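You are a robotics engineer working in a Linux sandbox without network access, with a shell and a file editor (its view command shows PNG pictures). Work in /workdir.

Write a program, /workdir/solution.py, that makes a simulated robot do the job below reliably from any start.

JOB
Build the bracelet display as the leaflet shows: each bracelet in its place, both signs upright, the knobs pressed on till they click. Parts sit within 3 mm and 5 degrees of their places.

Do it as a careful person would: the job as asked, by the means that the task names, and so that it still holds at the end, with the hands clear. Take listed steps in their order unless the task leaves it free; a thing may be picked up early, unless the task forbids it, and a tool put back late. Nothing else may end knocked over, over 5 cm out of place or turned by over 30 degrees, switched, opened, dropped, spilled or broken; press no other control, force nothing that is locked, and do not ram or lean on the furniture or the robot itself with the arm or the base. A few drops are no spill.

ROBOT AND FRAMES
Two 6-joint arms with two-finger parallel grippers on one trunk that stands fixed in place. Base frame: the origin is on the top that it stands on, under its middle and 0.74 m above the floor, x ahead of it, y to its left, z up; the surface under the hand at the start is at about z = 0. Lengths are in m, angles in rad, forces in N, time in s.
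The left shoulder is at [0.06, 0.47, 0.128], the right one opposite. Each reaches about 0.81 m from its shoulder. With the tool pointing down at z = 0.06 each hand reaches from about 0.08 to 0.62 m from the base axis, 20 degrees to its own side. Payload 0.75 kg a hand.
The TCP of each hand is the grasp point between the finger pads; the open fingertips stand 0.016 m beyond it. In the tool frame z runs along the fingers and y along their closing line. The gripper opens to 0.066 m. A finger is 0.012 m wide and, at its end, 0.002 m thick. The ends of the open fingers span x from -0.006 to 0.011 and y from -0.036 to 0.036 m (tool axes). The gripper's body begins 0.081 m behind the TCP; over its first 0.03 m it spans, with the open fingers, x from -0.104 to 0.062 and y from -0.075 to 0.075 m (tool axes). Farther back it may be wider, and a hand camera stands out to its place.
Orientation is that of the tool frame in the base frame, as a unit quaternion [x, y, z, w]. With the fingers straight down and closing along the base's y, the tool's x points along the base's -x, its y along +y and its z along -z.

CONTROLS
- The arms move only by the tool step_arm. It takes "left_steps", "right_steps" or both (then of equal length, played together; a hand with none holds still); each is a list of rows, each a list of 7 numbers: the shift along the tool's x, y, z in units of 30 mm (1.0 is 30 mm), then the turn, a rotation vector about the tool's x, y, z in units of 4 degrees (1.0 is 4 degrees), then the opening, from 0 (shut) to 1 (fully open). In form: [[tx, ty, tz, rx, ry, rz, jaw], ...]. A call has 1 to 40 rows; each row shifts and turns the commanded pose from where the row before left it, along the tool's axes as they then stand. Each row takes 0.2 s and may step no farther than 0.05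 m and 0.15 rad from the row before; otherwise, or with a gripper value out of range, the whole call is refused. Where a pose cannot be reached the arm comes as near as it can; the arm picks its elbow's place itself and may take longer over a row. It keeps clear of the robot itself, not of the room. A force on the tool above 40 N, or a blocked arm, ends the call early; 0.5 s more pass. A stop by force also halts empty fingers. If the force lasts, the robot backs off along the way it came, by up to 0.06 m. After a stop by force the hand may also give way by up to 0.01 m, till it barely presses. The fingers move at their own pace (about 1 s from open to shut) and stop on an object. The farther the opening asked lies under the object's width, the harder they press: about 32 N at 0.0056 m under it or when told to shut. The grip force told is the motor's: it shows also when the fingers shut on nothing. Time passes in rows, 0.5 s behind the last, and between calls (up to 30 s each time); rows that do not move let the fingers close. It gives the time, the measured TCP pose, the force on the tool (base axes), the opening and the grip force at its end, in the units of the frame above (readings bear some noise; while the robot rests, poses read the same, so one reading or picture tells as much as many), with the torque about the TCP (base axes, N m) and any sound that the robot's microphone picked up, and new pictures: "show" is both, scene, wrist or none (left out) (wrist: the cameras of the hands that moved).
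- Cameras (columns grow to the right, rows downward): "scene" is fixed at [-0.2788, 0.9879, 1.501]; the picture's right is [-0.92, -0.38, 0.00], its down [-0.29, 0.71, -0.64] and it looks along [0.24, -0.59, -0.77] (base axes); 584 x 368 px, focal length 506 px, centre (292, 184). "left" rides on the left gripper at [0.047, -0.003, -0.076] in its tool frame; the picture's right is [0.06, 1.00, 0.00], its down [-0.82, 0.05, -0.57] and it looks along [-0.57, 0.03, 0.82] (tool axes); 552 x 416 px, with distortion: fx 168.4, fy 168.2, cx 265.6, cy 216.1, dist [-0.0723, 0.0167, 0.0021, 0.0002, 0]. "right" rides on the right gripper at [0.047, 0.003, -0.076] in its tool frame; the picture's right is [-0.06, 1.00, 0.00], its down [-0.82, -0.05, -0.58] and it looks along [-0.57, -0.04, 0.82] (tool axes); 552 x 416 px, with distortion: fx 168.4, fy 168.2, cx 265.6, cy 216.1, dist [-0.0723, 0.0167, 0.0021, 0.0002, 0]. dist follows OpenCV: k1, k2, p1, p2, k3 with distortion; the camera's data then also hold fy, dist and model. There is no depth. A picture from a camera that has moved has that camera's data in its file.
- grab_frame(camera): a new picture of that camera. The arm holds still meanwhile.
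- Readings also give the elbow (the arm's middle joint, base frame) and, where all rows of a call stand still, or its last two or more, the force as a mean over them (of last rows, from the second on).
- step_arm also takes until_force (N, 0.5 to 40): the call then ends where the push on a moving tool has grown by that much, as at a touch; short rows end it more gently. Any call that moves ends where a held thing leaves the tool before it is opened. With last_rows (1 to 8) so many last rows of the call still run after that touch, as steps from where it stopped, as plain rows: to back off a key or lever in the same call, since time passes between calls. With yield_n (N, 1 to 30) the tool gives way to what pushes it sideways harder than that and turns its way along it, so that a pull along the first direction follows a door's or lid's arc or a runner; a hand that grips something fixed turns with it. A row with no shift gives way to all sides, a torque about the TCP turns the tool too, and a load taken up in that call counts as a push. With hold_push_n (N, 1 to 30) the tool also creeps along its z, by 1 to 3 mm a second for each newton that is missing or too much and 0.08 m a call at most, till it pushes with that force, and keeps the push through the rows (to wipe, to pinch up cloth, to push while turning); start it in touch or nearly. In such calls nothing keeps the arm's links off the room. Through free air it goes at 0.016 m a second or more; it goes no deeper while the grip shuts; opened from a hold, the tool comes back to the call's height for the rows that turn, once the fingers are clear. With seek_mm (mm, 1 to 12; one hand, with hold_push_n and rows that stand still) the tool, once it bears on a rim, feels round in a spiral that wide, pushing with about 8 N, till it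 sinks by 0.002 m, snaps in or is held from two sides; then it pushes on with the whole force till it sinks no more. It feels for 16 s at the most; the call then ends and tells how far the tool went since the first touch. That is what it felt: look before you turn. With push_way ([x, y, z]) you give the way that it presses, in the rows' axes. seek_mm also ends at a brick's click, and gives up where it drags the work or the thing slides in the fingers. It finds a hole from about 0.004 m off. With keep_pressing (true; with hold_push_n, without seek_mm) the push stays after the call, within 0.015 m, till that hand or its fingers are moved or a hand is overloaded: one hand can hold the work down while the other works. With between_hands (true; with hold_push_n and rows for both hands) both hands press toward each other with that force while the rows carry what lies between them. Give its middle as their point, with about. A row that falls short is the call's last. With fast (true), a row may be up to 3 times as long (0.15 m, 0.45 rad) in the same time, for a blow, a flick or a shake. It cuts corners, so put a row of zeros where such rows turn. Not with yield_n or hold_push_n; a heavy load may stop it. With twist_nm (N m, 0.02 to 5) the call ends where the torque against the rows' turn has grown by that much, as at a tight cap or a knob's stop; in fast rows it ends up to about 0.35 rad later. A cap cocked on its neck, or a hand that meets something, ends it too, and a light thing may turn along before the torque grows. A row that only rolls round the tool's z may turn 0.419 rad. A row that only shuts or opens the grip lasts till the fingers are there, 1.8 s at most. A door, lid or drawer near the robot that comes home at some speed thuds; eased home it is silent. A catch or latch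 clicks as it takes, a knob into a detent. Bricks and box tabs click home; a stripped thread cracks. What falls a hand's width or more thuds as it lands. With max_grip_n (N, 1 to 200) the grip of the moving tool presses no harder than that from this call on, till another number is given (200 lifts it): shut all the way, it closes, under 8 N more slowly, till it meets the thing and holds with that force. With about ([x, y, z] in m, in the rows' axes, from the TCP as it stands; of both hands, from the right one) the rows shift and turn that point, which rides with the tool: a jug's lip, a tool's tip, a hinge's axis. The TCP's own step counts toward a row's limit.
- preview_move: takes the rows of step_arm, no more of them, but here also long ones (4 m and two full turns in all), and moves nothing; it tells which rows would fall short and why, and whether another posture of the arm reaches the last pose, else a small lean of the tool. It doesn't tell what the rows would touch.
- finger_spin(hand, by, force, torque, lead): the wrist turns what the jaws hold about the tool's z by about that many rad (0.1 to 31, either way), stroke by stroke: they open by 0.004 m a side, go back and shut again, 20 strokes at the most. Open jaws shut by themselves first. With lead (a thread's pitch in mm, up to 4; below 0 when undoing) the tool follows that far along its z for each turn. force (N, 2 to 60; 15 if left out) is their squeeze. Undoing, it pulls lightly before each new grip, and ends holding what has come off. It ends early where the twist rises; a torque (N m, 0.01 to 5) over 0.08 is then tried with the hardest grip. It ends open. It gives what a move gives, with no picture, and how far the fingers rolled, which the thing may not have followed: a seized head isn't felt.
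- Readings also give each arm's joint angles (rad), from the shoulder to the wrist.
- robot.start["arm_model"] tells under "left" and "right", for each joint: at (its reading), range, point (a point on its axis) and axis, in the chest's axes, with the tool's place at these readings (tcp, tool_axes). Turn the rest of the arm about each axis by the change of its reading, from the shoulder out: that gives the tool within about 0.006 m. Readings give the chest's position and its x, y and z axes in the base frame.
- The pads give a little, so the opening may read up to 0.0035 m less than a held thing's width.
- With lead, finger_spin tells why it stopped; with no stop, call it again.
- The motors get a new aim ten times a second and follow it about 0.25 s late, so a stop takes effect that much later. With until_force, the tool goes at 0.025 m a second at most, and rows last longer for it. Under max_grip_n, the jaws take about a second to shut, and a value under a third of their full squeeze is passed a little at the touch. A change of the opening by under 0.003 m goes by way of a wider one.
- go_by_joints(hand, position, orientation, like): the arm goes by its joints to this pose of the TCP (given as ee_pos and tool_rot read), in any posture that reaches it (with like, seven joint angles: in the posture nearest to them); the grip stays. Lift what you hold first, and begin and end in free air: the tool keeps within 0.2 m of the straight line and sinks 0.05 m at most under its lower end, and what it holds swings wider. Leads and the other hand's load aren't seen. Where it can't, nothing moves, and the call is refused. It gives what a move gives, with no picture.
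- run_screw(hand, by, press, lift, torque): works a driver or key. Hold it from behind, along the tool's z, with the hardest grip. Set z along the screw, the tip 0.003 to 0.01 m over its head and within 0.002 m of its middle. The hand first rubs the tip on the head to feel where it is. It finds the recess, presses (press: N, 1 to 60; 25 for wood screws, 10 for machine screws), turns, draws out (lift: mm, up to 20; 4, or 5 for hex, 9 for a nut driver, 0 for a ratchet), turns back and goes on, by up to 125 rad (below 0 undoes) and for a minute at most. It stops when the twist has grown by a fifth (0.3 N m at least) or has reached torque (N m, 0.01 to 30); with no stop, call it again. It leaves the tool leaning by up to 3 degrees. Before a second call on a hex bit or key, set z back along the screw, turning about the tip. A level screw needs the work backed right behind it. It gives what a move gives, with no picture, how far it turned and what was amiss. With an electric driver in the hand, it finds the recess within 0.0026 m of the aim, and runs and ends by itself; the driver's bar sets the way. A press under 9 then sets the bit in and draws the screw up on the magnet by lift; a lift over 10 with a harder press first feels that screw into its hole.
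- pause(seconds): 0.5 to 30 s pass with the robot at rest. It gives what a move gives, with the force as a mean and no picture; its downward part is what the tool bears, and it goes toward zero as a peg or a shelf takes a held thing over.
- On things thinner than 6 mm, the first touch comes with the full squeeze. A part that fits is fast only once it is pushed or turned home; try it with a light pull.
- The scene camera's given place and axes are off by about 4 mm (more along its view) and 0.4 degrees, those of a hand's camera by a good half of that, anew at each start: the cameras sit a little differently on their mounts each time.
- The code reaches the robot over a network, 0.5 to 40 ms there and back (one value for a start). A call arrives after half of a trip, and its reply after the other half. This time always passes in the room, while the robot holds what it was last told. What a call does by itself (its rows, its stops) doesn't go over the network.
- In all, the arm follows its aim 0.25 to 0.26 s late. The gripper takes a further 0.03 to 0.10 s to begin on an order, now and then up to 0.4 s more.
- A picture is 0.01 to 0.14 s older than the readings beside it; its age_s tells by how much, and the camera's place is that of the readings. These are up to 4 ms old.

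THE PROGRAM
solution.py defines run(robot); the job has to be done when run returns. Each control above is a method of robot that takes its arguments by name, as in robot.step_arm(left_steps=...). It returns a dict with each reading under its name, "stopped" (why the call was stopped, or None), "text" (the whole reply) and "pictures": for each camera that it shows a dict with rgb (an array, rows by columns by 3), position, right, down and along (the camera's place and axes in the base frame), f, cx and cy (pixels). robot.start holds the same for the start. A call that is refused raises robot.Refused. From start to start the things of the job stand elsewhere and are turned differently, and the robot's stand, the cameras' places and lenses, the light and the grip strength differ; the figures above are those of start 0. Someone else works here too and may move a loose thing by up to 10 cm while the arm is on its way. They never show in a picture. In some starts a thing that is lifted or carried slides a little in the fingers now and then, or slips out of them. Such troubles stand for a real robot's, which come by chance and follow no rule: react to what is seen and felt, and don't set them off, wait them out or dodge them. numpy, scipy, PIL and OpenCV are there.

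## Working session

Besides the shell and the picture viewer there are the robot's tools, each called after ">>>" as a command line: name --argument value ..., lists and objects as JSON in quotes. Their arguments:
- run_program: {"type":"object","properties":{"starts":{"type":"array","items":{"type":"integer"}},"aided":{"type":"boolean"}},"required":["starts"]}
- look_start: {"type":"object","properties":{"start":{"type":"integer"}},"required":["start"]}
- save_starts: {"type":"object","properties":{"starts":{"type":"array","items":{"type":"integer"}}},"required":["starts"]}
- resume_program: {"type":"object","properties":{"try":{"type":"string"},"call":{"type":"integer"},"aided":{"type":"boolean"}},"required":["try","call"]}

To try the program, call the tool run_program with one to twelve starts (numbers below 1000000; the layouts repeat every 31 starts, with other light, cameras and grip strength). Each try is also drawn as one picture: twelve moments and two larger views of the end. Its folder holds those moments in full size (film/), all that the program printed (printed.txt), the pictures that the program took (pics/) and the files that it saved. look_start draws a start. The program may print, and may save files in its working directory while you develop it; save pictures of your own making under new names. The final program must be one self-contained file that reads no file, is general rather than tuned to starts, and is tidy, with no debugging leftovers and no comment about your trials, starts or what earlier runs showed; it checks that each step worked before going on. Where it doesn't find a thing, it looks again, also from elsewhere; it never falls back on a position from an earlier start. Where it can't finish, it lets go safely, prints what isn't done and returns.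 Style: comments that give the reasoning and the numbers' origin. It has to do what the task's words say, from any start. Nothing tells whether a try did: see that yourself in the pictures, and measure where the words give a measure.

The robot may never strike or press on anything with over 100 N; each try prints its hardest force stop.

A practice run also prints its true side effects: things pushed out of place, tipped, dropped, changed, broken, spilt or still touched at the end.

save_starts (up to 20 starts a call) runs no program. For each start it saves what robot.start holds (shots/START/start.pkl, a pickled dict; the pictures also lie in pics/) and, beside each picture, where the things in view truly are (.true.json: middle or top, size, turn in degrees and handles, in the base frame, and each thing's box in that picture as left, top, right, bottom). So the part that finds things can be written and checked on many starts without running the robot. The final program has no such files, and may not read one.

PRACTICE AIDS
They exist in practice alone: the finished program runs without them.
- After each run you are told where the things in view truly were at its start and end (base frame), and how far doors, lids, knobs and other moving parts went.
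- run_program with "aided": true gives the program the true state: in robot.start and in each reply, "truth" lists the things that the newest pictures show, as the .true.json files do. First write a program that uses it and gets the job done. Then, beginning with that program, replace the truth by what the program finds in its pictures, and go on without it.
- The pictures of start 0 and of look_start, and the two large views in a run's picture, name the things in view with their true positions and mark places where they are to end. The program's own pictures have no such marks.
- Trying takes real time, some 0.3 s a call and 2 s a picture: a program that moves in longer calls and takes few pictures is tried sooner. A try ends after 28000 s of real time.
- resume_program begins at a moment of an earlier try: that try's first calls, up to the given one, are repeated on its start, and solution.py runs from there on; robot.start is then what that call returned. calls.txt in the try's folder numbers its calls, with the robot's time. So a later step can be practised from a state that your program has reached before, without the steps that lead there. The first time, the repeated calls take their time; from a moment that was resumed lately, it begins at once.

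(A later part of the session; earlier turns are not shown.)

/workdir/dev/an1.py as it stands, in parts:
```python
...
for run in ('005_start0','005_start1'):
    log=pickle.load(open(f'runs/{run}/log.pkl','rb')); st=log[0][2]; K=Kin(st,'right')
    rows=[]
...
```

View /workdir/tmp/a.png

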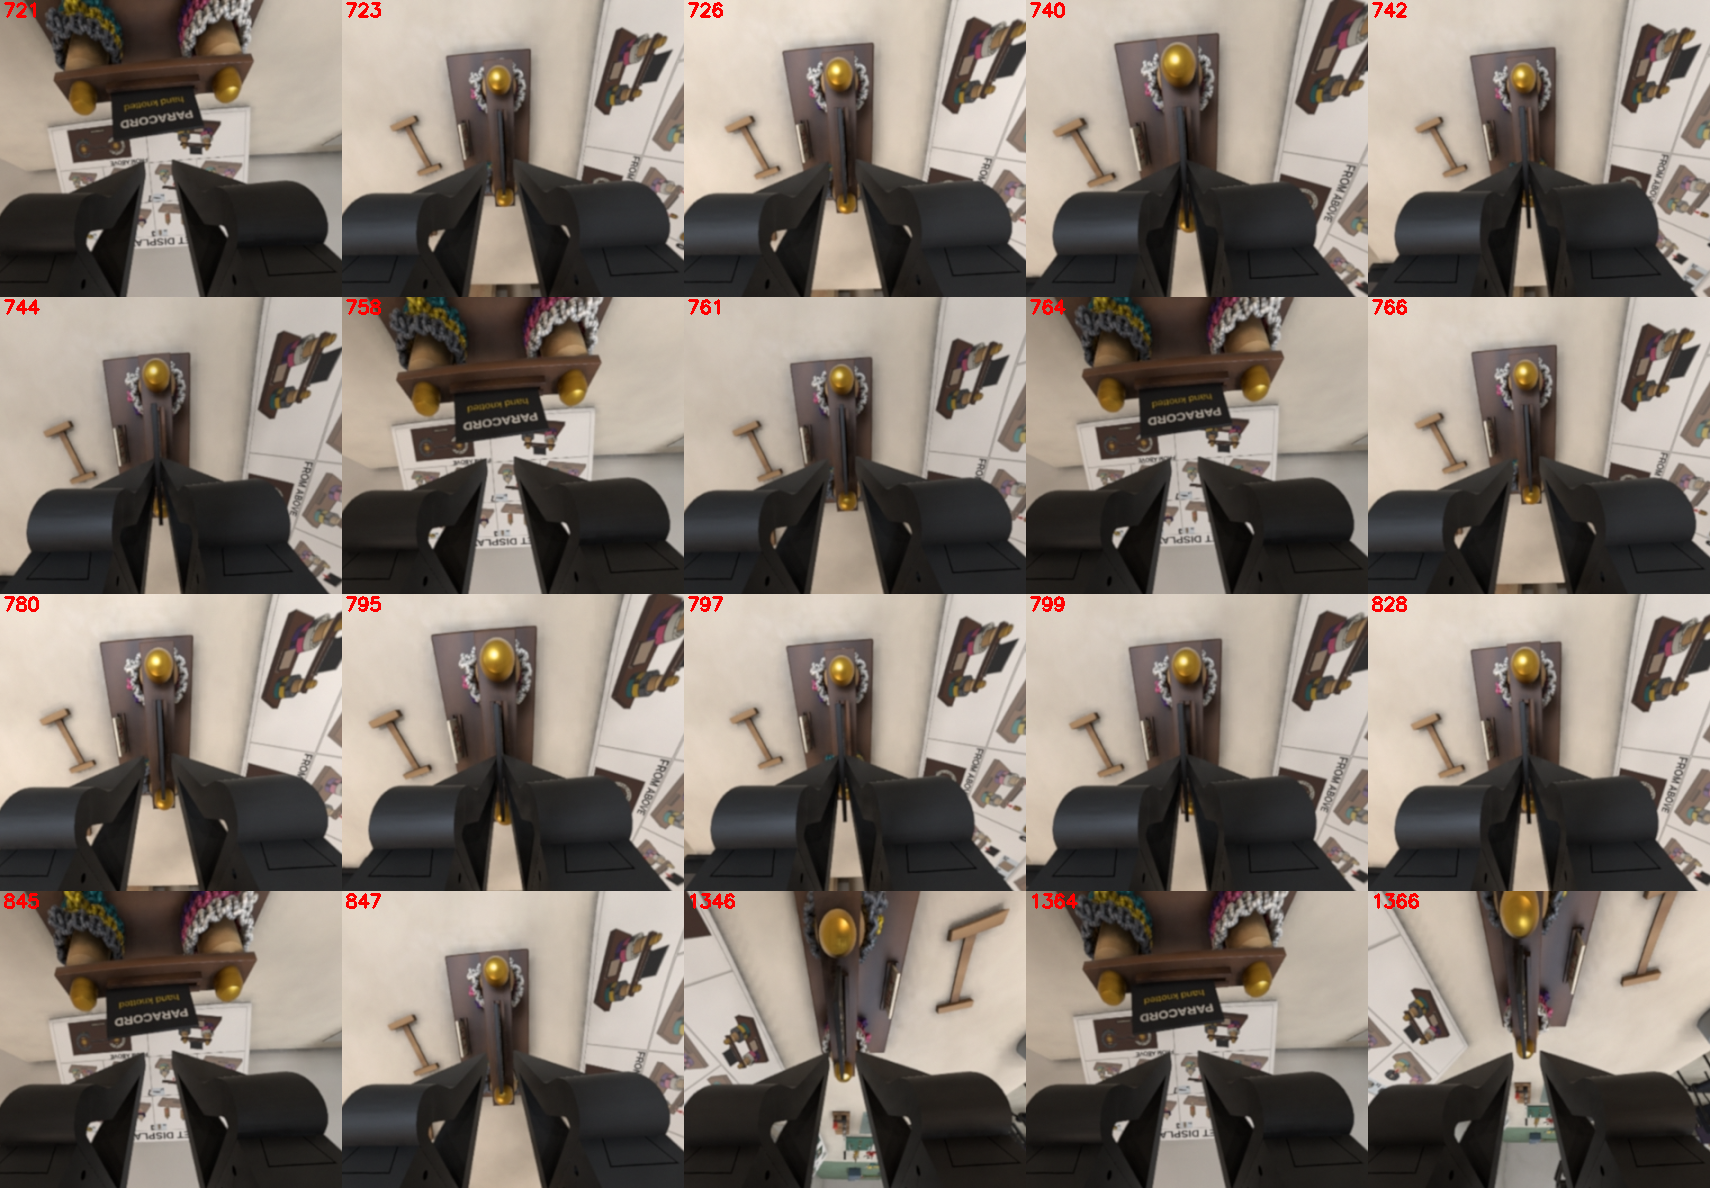

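```bash
cd /workdir; for r in runs/030_* runs/031_* runs/033_* runs/034_*; do grep -q "CHECKPOINT 12 " $r/out.txt && { echo "== $r"; sed -n "/CHECKPOINT 12 /,/END/p" $r/out.txt | grep "^head\|look\|w[0-9]\|T\[\|feel" | sed 's/  */ /g; s/\]\[[^]]*\]/]/' | cut -c1-52 | tr '\n' '|'; echo; }; done 2>/dev/null | sed 's/runs\///' | cut -c1-620
```

```text
== 030_start16
header c682 r g0 y180 l-12 $0.1 | look#125 0.99 [2.6 1.2 -2.1] T[0.4 -0.3 1.4]y0| held#127 0.99 w1.7 [-0.2 0.3 -0.0]| held#129 0.89 [0.1 -0.0 -0.2] T[-0.5 -0.3 2.0]y-0t1| feel 8 3| look#132 0.90 [-0.4 0.9 0.0] T[-1.0 0.0 1.3]y-0|
== 030_start18
header c691 r g0 y180 l-12 $0.2 | look#130 0.98 [0.7 1.4 0.5] T[-0.2 0.3 -0.2]y0| held#132 0.97 w2.1 [-0.6 0.1 -0.0]| held#134 0.96 [-0.2 -0.1 0.2] T[-0.3 -0.6 2.3]y0t1| feel 9 4 -1| look#137 0.91 [1.2 0.2 -0.0] T[0.9 1.0 1.0]y-0|
== 030_start19
header c877 r g0 y180 l-12 $0.3 | look#149 0.96 [0.9 -1.1 -0.7] T[1.2 0.8 1.6]y-0| held#151 0.94 w1.8 [-0.2 -0.0 -0.1]| held#153 0.99 [0.1 -0.6 -0.1] T[0.8 -1.7 1.0]y0t1| feel 9 7 4 2| look#156 0.91 [0.2 0.9 -0.1] T[-1.0 -0.1 0.2]y-0|
== 030_start21
header c744 r g0 y180 l-12 $0.3 | look#130 0.99 [-0.5 -0.7 -0.4] T[-0.9 -0.3 -0.9]y0| held#132 0.98 w1.7 [0.6 -0.2 0.4]| held#134 0.90 [0.8 0.0 -0.3] T[0.6 -4.0 0.8]y-0t1| feel 7 4 4 o4 o3| look#137 0.54 [0.6 0.2 -0.0] T[-2.6 -3.3 0.4]y0t9|header c780 r g0 y0 l24 $0.7 | look#139 0.57 [-1.2 -1.0 -0.0] T[-0.6 -4.4 0.6]y-1t| held#141 0.89 w1.9 [2.8 -0.1 -0.7] T[0.9 -1.7 0.7]y| held#142 0.88 [0.8 -0.0 0.4] T[1.0 -2.2 2.1]y-1t5| held#143 0.80 [0.0 -0.2 -0.1] T[1.2 -2.0 1.7]y-0t1| feel 8 5 3| look#146 0.98 [-0.2 -3.2 -0.3] T[-0.2 -0.4 1.5]y-0t|header c820 r g0 y0 l24 $0.7 | look#148 0.88 [0.1 -0.1 -0.0] T[-0.0 -0.1 1.4
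== 030_start23
header c582 r g0 y180 l-12 $0.2 | look#113 0.97 [2.0 0.5 -0.0] T[1.9 0.6 2.8]y0| held#115 1.00 w1.9 [0.6 0.3 0.2]| held#117 0.91 [1.7 1.2 -0.4] T[0.5 -0.4 1.1]y0t1| feel 8 4 2| look#120 0.88 [-1.0 -2.0 0.1] T[-1.2 -0.2 0.3]y-0t5|header c621 r g0 y180 l-12 $0.3 | look#122 0.88 [-0.1 -0.8 -0.1] T[-1.1 -0.4 -0.4]y-0| held#124 0.77 w2.1 [0.4 1.2 0.1] T[-1.6 0.9 -0.4]y-| held#125 0.91 [-0.4 -1.5 2.3] T[-1.3 0.9 2.0]y-0t5| held#126 0.96 [0.9 -0.0 -0.2] T[-0.9 0.9 1.8]y0t1| feel 7 1| look#129 0.90 [0.0 1.6 0.0] T[-1.4 -0.6 -0.3]y0|
== 030_start24
header c620 r g0 y180 l0 $0.1 | look#113 0.97 [-0.3 -1.1 -1.7] T[1.7 1.2 2.3]y0| held#115 0.98 w1.9 [0.1 -0.1 0.1]| held#117 0.79 [1.0 0.1 3.1] T[-0.6 1.4 1.4]y0t1| feel 5 3| look#120 0.93 [-0.0 -0.3 0.0] T[-1.1 0.1 -0.3]y-1|
== 030_start25
header c687 r g0 y180 l-12 $0.1 | look#129 0.89 [1.9 1.5 -1.0] T[3.9 -0.2 1.5]y1| held#131 0.96 w1.9 [0.8 -0.1 0.4]| held#133 0.84 [0.3 0.0 -0.1] T[0.7 0.3 0.9]y1t1| feel 8 3| look#136 0.85 [0.0 0.9 0.1] T[-0.2 -0.6 0.6]y-1|
== 031_start26
header c787 r g0 y180 l-12 $0.1 | look#143 0.96 [-0.5 -0.1 -1.0] T[3.7 -0.1 1.7]y1| held#145 1.00 w1.9 [0.1 0.4 -0.4]| held#147 0.84 [3.3 1.1 -0.3] T[0.6 -1.0 1.4]y0t1| feel 6 3| look#150 0.91 [-1.2 -2.2 -0.1] T[-0.5 0.2 -0.2]y0t5|header c824 r g0 y180 l-12 $0.2 | look#152 0.90 [0.1 -0.3 0.0] T[-0.0 0.1 -0.4]y1t5| held#154 0.86 w1.9 [0.2 0.4 0.1] T[-0.9 0.6 -0.4]y-| held#155 0.93 [2.1 -0.2 0.4] T[-1.7 0.7 -0.7]y0t5| held#156 0.96 [0.5 -0.0 -0.1] T[-1.3 0.4 -0.1]y0t4| feel 6 5 o5 o4 o4 o4 o4 o4 o4 o4 o4 o4 o4 o4 o4 o4 | held#158 0.93 [0.1 0.2 -0.4] T[-0.5 -2.4 -1.3]y-0t5| feel 7 4 o4 o4 4 o4 o4 o4 o1| look#161 0.9
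== 031_start28
header c704 r g0 y180 l-12 $0.1 | look#126 0.98 [-0.5 -0.4 -1.1] T[4.0 -2.7 1.8]y1| held#128 0.96 w1.9 [0.3 0.5 0.2]| held#130 0.97 [-0.5 -0.5 -0.2] T[1.8 -1.7 1.1]y1t2| feel 8 4 1| look#133 0.89 [-0.5 1.8 0.1] T[-0.4 0.2 0.9]y-0|
== 031_start29
header c845 r g0 y180 l-12 $0.2 | look#151 0.98 [-0.0 -0.5 -1.1] T[0.4 0.7 1.4]y-1| held#153 1.00 w2.0 [-0.1 0.3 -0.2]| held#155 0.92 [0.7 0.1 -0.1] T[0.7 -1.8 1.5]y-0t1| feel 8 3| look#158 0.93 [-0.9 2.1 0.1] T[-0.0 -0.1 1.0]y-1|
== 031_start30
header c677 r g0 y180 l-12 $0.2 | look#118 0.94 [1.4 2.3 0.4] T[0.5 -1.2 0.1]y-0| held#120 1.00 w1.5 [0.5 0.1 -0.2]| held#122 0.79 [0.5 1.4 0.3] T[-1.7 0.1 1.5]y0| feel 9 3| look#125 0.81 [-0.4 -0.5 -0.0] T[-1.0 2.0 0.6]y-0|header c708 r g0 y180 l-12 $0.3 | look#127 0.79 [0.4 1.8 0.0] T[-1.0 -0.3 0.8]y-0|
== 031_start39
header c729 r g0 y180 l-12 $0.2 | look#128 0.97 [2.3 -0.1 0.5] T[0.3 0.4 0.7]y-0| held#130 1.00 w2.1 [-0.0 -0.1 0.1]| held#132 0.92 [2.1 -0.8 -0.9] T[1.0 -1.9 -0.3]y-0| feel 8 4 3| look#135 0.86 [0.6 1.4 -0.3] T[0.1 -0.1 1.2]y-0|
== 031_start45
header c719 r g0 y180 l-12 $0.1 | look#131 0.95 [-0.4 0.2 0.3] T[1.9 0.0 0.7]y-1| held#133 0.97 w2.0 [0.2 0.1 0.2]| held#135 0.99 [0.9 0.2 -0.4] T[0.8 -1.6 1.2]y-0| feel 11 7 5 4 o2| look#138 0.85 [0.2 -2.0 0.1] T[-0.3 0.7 -0.1]y-0t5|header c757 r g0 y180 l-12 $0.3 | look#140 0.87 [-0.0 -2.1 -0.1] T[-0.0 0.7 -0.6]y0t5| held#142 0.79 w1.9 [0.3 0.2 0.1] T[-0.2 0.9 -0.5]y0| held#143 0.89 [1.2 0.2 1.5] T[0.3 0.5 1.4]y0t5| held#144 0.95 [-0.1 -0.3 -0.5] T[0.3 0.3 0.2]y0t3| feel 8 3| look#147 0.90 [-0.2 0.2 0.1] T[-1.6 -0.7 -0.7]y-0|
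== 033_start20
header c615 r g0 y180 l-12 $0.2 | look#120 0.99 [2.0 0.2 -1.5] T[1.9 0.4 2.0]y0| held#122 0.99 w1.9 [0.4 -0.2 -0.1]| held#124 0.94 [-0.0 -0.0 -0.1] T[1.5 -0.0 1.5]y0| feel 8 3| look#127 0.90 [-0.9 0.3 -0.0] T[-0.3 -0.3 1.2]y0|
== 033_start39
header c732 r g0 y180 l-12 $0.2 | look#125 0.96 [1.7 -0.7 1.0] T[-0.1 2.0 0.7]y-0| held#127 0.98 w2.0 [1.2 -0.2 0.4]| held#129 0.91 [0.0 1.3 0.0] T[1.2 -0.9 1.3]y-0| feel 8 4 1| look#132 0.87 [-1.6 3.8 -0.4] T[1.7 -0.4 0.9]y-0t3|header c767 r g0 y180 l-12 $0.3 | look#134 0.84 [0.6 0.8 -0.2] T[1.6 -0.4 1.0]y-0t3| held#136 0.79 w2.1 [-0.5 0.1 -0.1] T[0.6 0.2 0.5]y-| held#137 0.88 [0.0 0.0 -0.1] T[0.3 0.2 0.5]y-0| held#138 0.89 [0.0 1.5 0.2] T[-0.4 1.2 1.3]y-1t1| feel 10 o8 4 2| look#141 0.82 [-0.5 1.5 -1.8] T[-0.5 0.5 1.2]y-0|
== 033_start54
header c557 r g0 y180 l-12 $0.2 | look#111 0.93 [0.0 0.2 0.4] T[2.8 0.2 2.1]y0| held#113 1.00 w2.1 [-0.7 -0.0 -0.3]| held#115 0.96 [-0.1 -0.0 0.1] T[0.4 0.4 2.1]y0t1| feel 15 o13 9 7 o5 1| look#118 0.93 [1.0 -0.5 -0.0] T[0.8 -0.4 -1.3]y0|
== 034_start125
header c252 r g0 y180 l-12 $0.2 | look#40 0.99 [1.5 0.7 -1.1] T[1.1 0.3 -0.7]y0| held#42 0.99 w2.0 [-0.1 0.3 -0.2]| held#44 0.97 [-0.0 -0.4 -0.1] T[0.1 -1.0 0.9]y0t1| feel 8 4 -2|header c282 r g0 y180 l-12 $0.3 | look#47 0.89 [0.3 1.7 0.0] T[-1.4 0.2 0.7]y-0|
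```

```bash
cd /workdir
ls -la runs/0[23]*/log.pkl | awk '{printf "%s:%d ", $9, $5/1e6}' | sed 's/runs\///g; s/\/log.pkl//g'; echo; ls -la tmp/*.pkl | awk '{printf "%s:%d ", $9, $5/1e6}'; echo; cat runs/035_start146/pics/1364_right.json | tr -d '\n ' | cut -c1-500; ls runs/035_start151/pics | wc -l
```

```text
020_start0:32 024_start1:2 024_start12:2 025_start1:1 026_start1:2 026_start12:2 027_start33:15 029_start47:35 030_start33:31 030_start35:25 031_start33:19 031_start35:17 031_start47:20 033_start33:28 033_start35:22 033_start47:30 033_start61:29 034_start125:23 
tmp/cal0.pkl:0 tmp/cal1.pkl:0 tmp/cal2.pkl:0 tmp/cal35.pkl:0 tmp/cal4.pkl:0 tmp/carries.pkl:0 tmp/rc_023s10.pkl:35 tmp/rc_023s6.pkl:36 tmp/rc_027s33.pkl:5 tmp/rc_028s44.pkl:40 tmp/rows.pkl:0 tmp/t76.pkl:0 
{"position":[0.2871,-0.082,0.2318],"right":[-0.0185,0.9989,0.0437],"down":[0.2839,-0.0367,0.9582],"along":[0.9587,0.0302,-0.2828],"f":168.4,"cx":265.6,"cy":216.1,"fy":168.2,"dist":[-0.0723,0.0167,0.0021,0.0002,0],"model":"radial","age_s":0.078}
368
```

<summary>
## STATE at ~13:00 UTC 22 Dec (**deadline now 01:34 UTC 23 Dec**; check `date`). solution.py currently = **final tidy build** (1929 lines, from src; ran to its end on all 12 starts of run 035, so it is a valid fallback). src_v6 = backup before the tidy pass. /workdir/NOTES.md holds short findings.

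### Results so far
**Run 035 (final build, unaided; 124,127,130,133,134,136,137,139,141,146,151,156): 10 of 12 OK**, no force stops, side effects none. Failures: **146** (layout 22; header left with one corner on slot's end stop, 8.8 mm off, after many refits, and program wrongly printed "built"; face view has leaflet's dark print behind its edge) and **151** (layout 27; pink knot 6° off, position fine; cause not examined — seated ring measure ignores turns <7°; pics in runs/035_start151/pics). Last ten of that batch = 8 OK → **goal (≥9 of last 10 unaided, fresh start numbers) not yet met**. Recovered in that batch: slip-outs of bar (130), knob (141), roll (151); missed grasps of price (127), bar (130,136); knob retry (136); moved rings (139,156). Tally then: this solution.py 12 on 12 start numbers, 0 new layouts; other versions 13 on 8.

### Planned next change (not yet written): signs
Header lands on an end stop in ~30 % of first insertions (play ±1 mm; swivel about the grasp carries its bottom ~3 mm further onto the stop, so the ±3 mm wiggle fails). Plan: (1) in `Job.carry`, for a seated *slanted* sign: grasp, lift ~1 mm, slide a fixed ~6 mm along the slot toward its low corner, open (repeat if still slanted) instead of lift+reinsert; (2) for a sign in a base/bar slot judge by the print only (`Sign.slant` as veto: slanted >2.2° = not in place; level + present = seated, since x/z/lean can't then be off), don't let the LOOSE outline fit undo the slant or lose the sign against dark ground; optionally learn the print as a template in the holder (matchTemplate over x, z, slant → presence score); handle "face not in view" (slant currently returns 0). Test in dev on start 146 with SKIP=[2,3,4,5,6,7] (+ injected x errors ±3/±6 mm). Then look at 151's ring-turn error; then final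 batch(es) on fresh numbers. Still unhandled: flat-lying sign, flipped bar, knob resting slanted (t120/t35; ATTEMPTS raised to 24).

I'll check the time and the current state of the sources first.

```bash
cd /workdir; ls; wc -l src/*
```

```text
build.py
dev
mk.sh
mont.py
pics
runs
shots
show.sh
solution.py
src
src_v1
src_v2
src_v3
src_v4
src_v5
src_v6
start0
tmp
   143 src/10_core.py
   272 src/20_pictures.py
   110 src/22_ringfit.py
   409 src/25_parts.py
   208 src/30_arm.py
    89 src/40_calibration.py
   203 src/50_world.py
   165 src/60_eyes.py
   330 src/70_job.py
  1929 total
```

```bash
cd /workdir; cat src/70_job*
```

```text
# ------------------------------------------------------------------ the job

class Job(Eyes):
    """Mounts one part after the other."""

    ATTEMPTS = 24      # a knob that has dropped and lies askew may take a dozen looks and carries

    def see_base(self, views):
        """Measure the base anew, with the rolls and the bar on it: it may have been shifted, and the calibration is a millimetre or
        two out in some postures. The last picture sets its pose; the cameras of the others are put right by it."""
        others = self.world.known(self.base)
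        riders = [part for part in self.parts if part.mounted and isinstance(part, (Roll, Bar))]
        level = flat(*self.base.pose[:2, 3], heading(self.base.pose))
        spread = [5 * MM, 5 * MM, 2 * MM, 0.005, 0.005, 0.02]
        fits = [(view, Fit(self.base, level, [view], spread, 18, others=others, riders=riders)) for view in views]
        fits = [(view, fit.pose) for view, fit in fits if fit.support > 0.6 and fit.shown > 40]
        if fits:
            self.locate(self.base, fits[-1][1])
        for view, pose in fits:
            view.pose, view.covers = self.base.pose @ inverse(pose) @ view.pose, {}
        return bool(fits)

    def chase_base(self, arm):
        """Look round for the base, which isn't where it was; from high enough to be clear of the display, wherever that is."""
        self.base.last_seen = self.base.pose[:3, 3]
        return self.look_around(self.base, arm, 0.22)

    def seated(self, part):
        return np.linalg.norm((self.base.pose @ part.place - part.pose)[:3, 3]) < 15 * MM

    def see_part(self, part, views, reach, spreads, enough=0.5):
        """Measure a part that isn't held. Gives the step from where it was thought to be."""
        pose, support = part.measure(views, part.pose, self.world.known(part), reach, spreads)
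        # From afar a knob looks much the same however it lies, and so does the bar, flat or rolled; a wrong way fits under 0.9.
        if support < 0.9 and isinstance(part, (Knob, Bar)) and spreads is part.spreads:
            place = flat(*apply(pose, 10 * MM * UP)[:2], heading(pose), 22 * MM * part.on_base())
            pose, support = max((pose, support), part.recognise(views, place, self.world.known(part)), key=lambda fit: fit[1])
        if support < enough:
            part.lose()
            raise Interrupted("it isn't where it was")
        change, part.pose = difference(pose, part.pose), pose
        return change

    def see_held(self, move, lifted=True):
        """Check that the part is still in the fingers, and measure how it sits there."""
        arm, part = move.arm, move.arm.part
        if not self.holds(move):
            raise Interrupted("it isn't in the fingers")
        view = arm.look()
        arm.held = part.measure_held(view, arm.held, self.world.known(part), lifted)
        part.pose = view.tool @ arm.held
        return view

    @staticmethod
    def holds(move):
        """The pads give by up to 3.5 mm; shut on nothing, the opening reads under 0.5 mm."""
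        return move.arm.part is not None and abs(move.arm.opening - move.grip.width) < 5 * MM and move.arm.opening > 0.7 * MM

    def examine(self, part, move):
        """Measure the part from two sides. False if it lies otherwise than the move was planned for."""
        arm, grip, point, seated = move.arm, move.grip, part.pose[:3, 3], self.seated(part)
        hover = shift(z=part.rise(grip)) @ part.pose @ move.approach
        if isinstance(part, Sign):      # its height and tilt show only in its face
            facing = wrap(heading(part.pose) - self.bearing(arm, point) + np.array([0.5, -0.5]) * np.pi) / DEG
            poses = [self.vantage(arm, point + 0.02 * UP, sorted(facing, key=abs), 40, [0, 45, -45, 90, -90]), hover]
        elif not isinstance(part, Bracelet):
            sides = hover @ shift(0, np.array([-60, 60, -35, 35]) * MM, -30 * MM)
            costs = self.world.cost(arm, sides, grip.opening) + [0, 0, 1, 1]
            poses = [sides[costs.argmin()] if costs.min() < np.inf else None, hover]
        elif seated:      # the roll hides its far half
            poses = [self.vantage(arm, point, side * np.array([70, 45, 20]), 20, side * np.array([70, 115, 25]), 0.14)
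                     for side in (1, -1)]
        else:             # straight from above its knot shows best, and an error in the camera's height does no harm
            poses = [self.vantage(arm, point, 0, 0, [0, 45, -45, 90, -90])]
        views = [view for pose in poses for view in self.look_from(arm, pose)] or self.look_from(arm, hover)
        if not views:
            raise Interrupted("no clear view of it")
        if seated and not self.see_base(views) and self.chase_base(arm):
            part.pose = self.base.pose @ part.place
            return False
        change = self.see_part(part, views, 6 * MM if seated else 12 * MM, [SNUG, LOOSE] if seated else part.spreads)
        part.mounted = seated and part.in_place(self.base.pose)
        return np.linalg.norm(change[:3]) < 15 * MM and np.linalg.norm(change[3:]) < 12 * DEG

    def take(self, part, move):
        """Go down round the part, and shut the fingers on it."""
        arm, grip, pose = move.arm, move.grip, part.pose
        rise = part.rise(grip)
        self.travel(arm, shift(z=rise) @ pose @ move.approach)
        arm.settle(shift(z=rise - 18 * MM) @ pose @ move.approach)
        # A last look tells whether things have stayed put; the grasp goes by the better measure from before.
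        view = arm.look()
        if part.on_base():
            pose = inverse(self.base.pose) @ pose
            self.see_base([view])
            pose = self.base.pose @ pose
        else:      # across the view, postures differ by up to 4.5 mm in where they show a thing
            change = self.see_part(part, [view], 10 * MM, [SNUG], 0.3)
            if np.linalg.norm(np.cross(change[:3], unit(pose[:3, 3] - view.pose[:3, 3]))) > 5.5 * MM:
                raise Interrupted("it has been moved")
        part.pose = part.taken_from = pose
        for stop in (move.approach, move.grasp) if grip.back else (move.grasp,):
            arm.follow(arm.line(pose @ stop, 6 * MM))
            if (arm.tool() - pose @ stop)[2, 3] > 5 * MM or np.linalg.norm(arm.settle(pose @ stop)) > 5 * MM:
                raise Interrupted("the fingers are held up")
        held = inverse(arm.tool()) @ pose
        held[1, 3] -= apply(held @ move.grasp, TIP)[1]      # the fingers centre it
        arm.grip(0)
        arm.part, arm.held = part, held
        self.see_held(move, lifted=False)

    def lower(self, arm, goal, height, step=5 * MM):
        """Take the held part to this height over the goal."""
        arm.follow(arm.line(shift(z=height) @ goal @ inverse(arm.held), step))

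    def steady(self, arm, goal, height):
        arm.settle(shift(z=height) @ goal @ inverse(arm.held), arm.held[:3, 3])

    @staticmethod
    def height(arm, goal):
        return (arm.tool() @ arm.held - goal)[2, 3]

    def feel_down(self, arm, goal):
        """Lower the part 5 mm at a time, so that it never presses hard, however it has slid in the fingers. Where it stays
        behind, lift it off, as friction would hold it, and try beside that spot, in a sunflower's spiral, and a little turned."""
        part = arm.part
        while (height := self.height(arm, goal)) > part.home:
            for k in range(16):
                x, y = part.astray * np.sqrt(k / 15) * np.array([np.cos(2.4 * k), np.sin(2.4 * k) * (height > part.rails)])
                heights = height + np.array([3, 3, -1, -5] if k else [-5]) * MM
                arm.follow(arm.solve(goal @ flat(x, y, np.sin(1.7 * k) * DEG, heights) @ inverse(arm.held))[0])
                if self.height(arm, goal) < max(height - 2.5 * MM, part.home):
                    break
            else:
                return False
        return True

    def insert(self, move):
        """Lower the held part into its place; False if it doesn't go home."""
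        arm, part, goal = move.arm, move.arm.part, self.base.pose @ move.goal
        self.steady(arm, goal, part.depth + 4 * MM)
        if isinstance(part, Bracelet):
            self.lower(arm, goal, 14 * MM, 6 * MM)
            if self.height(arm, goal) > 22 * MM:      # it has caught on the roll
                return False
            self.centre(move)
            return True
        if isinstance(part, Knob):
            self.feel_down(arm, goal)
            return self.click(arm, goal)
        if not self.feel_down(arm, goal):
            return False
        if isinstance(part, Sign):      # it swivels between the pads, so one corner may still be on a stop
            wiggle = goal @ shift(np.array([0, 1.5, 3, 1.5, 0, -1.5, -3, -1.5]) * MM, 0, -1.5 * MM)
            arm.follow(arm.solve(wiggle @ inverse(arm.held))[0])
        self.lower(arm, goal, 0)
        return True

    def centre(self, move):
        """Bring a bracelet round its roll to just over its place. If it touched, it would drag those below along; and it
        may hang up to 6 mm lower than it seems."""
        self.see_held(move)
        self.steady(move.arm, self.base.pose @ move.goal, 6.5 * MM)

    @staticmethod
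    def click(arm, goal):
        """Press the knob harder and harder until it is heard to snap on; that takes about 10 N."""
        for force in (0, 4, 8, 12, 16, 20):
            arm.press(goal @ inverse(arm.held), force)
            if any("snap" in sound or "click" in sound for sound in arm.heard):
                arm.part.mounted = True
                arm.press(arm.tool(), 0)
                return True
        return False

    def release(self, move, goal):
        """Let go of the part, which is now at the goal, and rise clear of it."""
        arm, part = move.arm, move.arm.part
        tool = arm.tool()
        arm.part, part.pose = None, goal
        arm.grip(move.grip.opening)
        back = tool @ inverse(move.grasp) @ move.approach
        if move.grip.back:
            arm.follow(arm.line(shift(z=5 * MM) @ back, 6 * MM))
        arm.follow(arm.line(shift(z=part.rise(move.grip)) @ back, 10 * MM))

    def set_down(self, move, goal):
        """Put the held part down on the table, or back where it was."""
        arm = move.arm
        clear = 20 * MM + (goal[2, 3] > 5 * MM) * arm.part.depth
        self.travel(arm, shift(z=clear) @ goal @ inverse(arm.held))
        self.see_held(move)
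        self.steady(arm, goal, clear - 10 * MM)
        self.lower(arm, goal, 0)
        self.release(move, goal)

    def deliver(self, move):
        """Carry the held part to its place and fit it, with the base and the part in one picture."""
        arm, part = move.arm, move.arm.part
        searched = False
        for _ in range(4):
            self.travel(arm, shift(z=part.depth + 20 * MM) @ self.base.pose @ move.goal @ inverse(arm.held))
            if self.see_base([self.see_held(move)]) or searched:
                arm.heard.clear()
                if self.insert(move):
                    return self.release(move, self.base.pose @ move.goal)
                self.lower(arm, self.base.pose @ move.goal, part.depth + 20 * MM)
                if isinstance(part, Knob):      # it may have tilted in the fingers, which its round outline wouldn't show
                    break
            else:
                searched = self.chase_base(arm)
        raise Interrupted("it doesn't go into its place")

    def carry(self, part, move):
        """Take the held part to the move's goal. A bracelet that is only to be set right stays round its roll."""
        arm = move.arm
        off = difference(part.pose, self.base.pose @ part.place)
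        if move.final and isinstance(part, Bracelet) and self.seated(part) and np.linalg.norm(off[3:]) < 20 * DEG:
            self.lower(arm, part.pose, 10 * MM)
            self.centre(move)
            return self.release(move, self.base.pose @ move.goal)
        self.lower(arm, part.pose, part.rise(move.grip), 8 * MM)
        self.see_held(move)
        if move.fitted:
            self.deliver(move)
        else:
            self.set_down(move, move.goal)

    def recover(self, move):
        """After trouble: put back what is still held, or failing that on a free spot, and get the hand clear."""
        arm, part = move.arm, move.arm.part
        for attempt in range(6):
            try:
                if self.holds(move):
                    goal = part.taken_from
                    for spot in self.world.free_spots(part, count=attempt - 1):
                        goal = shift(*(spot - goal[:2, 3]), -apply(goal, np.vstack(part.hull()))[:, 2].min()) @ goal
                    arm.rise(30 * MM)
                    self.set_down(move, goal)
                elif arm.part is not None:
                    arm.part, part.pose = None, arm.tool() @ arm.held
                    place = self.base.pose @ part.place
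                    if np.linalg.norm((part.pose - place)[:2, 3]) < 15 * MM:      # it may have dropped into its place
                        part.pose = place
                    else:
                        part.lose()
                arm.grip(max(move.grip.opening, arm.opening))
                return arm.rise(max(0.14 - apply(arm.tool(), TIP)[2], 30 * MM))
            except Interrupted as trouble:
                print(f"  and then: {trouble}")
        raise Interrupted(f"the {arm.side} hand doesn't get clear")

    def seek(self, part):
        """Find a part that is not known or has been lost. A sign is too thin to be searched for, but it can only stand in a
        slot: once it has been handled, those of the display are tried in turn with that of the holder."""
        handled = part.taken_from is not None
        if isinstance(part, Sign) and handled and (slot := next(part.slots_in_turn)) is not None:
            part.pose = self.base.pose @ slot
        elif not self.look_for(self.holder if isinstance(part, Sign) else part):
            if not handled:
                raise Interrupted(f"the {part.name} is not to be found")
            part.pose = self.base.pose @ part.place      # it isn't on the table, so it may have dropped into its place

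    def mount(self, part):
        """Go on until the part is seen in its place; after any trouble, begin again from how things lie then."""
        for _ in range(self.ATTEMPTS):
            if part.pose is None:
                self.seek(part)
            if part.fallen() and not part.falls:
                raise Interrupted(f"the {part.name} has fallen over")
            move = plan(self.world, part, self.base.pose)
            if move.cost == np.inf:
                print(f"{part.name}: no grasp is in reach and clear")
                part.lose()
                continue
            try:
                self.clear_way(move.arm)
                move.arm.grip(move.grip.opening)
                if self.examine(part, move) and not part.mounted:
                    self.take(part, move)
                    self.carry(part, move)
                    if move.final and not part.mounted:
                        part.times_fitted += 1
                        self.examine(part, move)
            except Interrupted as trouble:
                print(f"{part.name}: {trouble}")
                if part.pose is not None:
                    part.failed.append(((move.arm, move.grip), move.index))
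                self.recover(move)
            if part.mounted:
                return
        raise Interrupted(f"the {part.name} won't go into its place")

    def finish(self):
        """Park the hands. What one of them still holds is first lowered till it rests on something, and let go."""
        for arm in self.arms:
            if arm.part is not None:
                arm.part.pose = arm.tool() @ arm.held
                with contextlib.suppress(Interrupted):      # a stop by force is as good as arriving
                    arm.follow(arm.line(shift(z=-arm.part.bounds()[0][2]) @ arm.tool(), 8 * MM), until_force=15)
                arm.grip(FULL_OPENING)
                arm.part = None
                arm.rise(0.1)
        self.clear_way()

    def share_out(self):
        """Of two parts that are alike, the one farther left goes to the place farther left."""
        for a, b in itertools.combinations(self.parts, 2):
            if a.name == b.name and a.pose is not None and b.pose is not None:
                if (a.pose[1, 3] > b.pose[1, 3]) != ((self.base.pose @ a.place)[1, 3] > (self.base.pose @ b.place)[1, 3]):
                    a.pose, b.pose = b.pose, a.pose


def run(robot):
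    job = Job(robot)
    try:
        job.begin()
        job.share_out()
        for part in job.parts:
            job.mount(part)
    except Interrupted as trouble:
        print(f"Giving up: {trouble}.")
    try:
        job.finish()
    except Interrupted as trouble:
        print(f"The hands could not be parked: {trouble}.")
    missing = [part.name for part in job.parts if not part.mounted]
    print("Not done: " + ", ".join(missing) if missing else "The display is built.")
```

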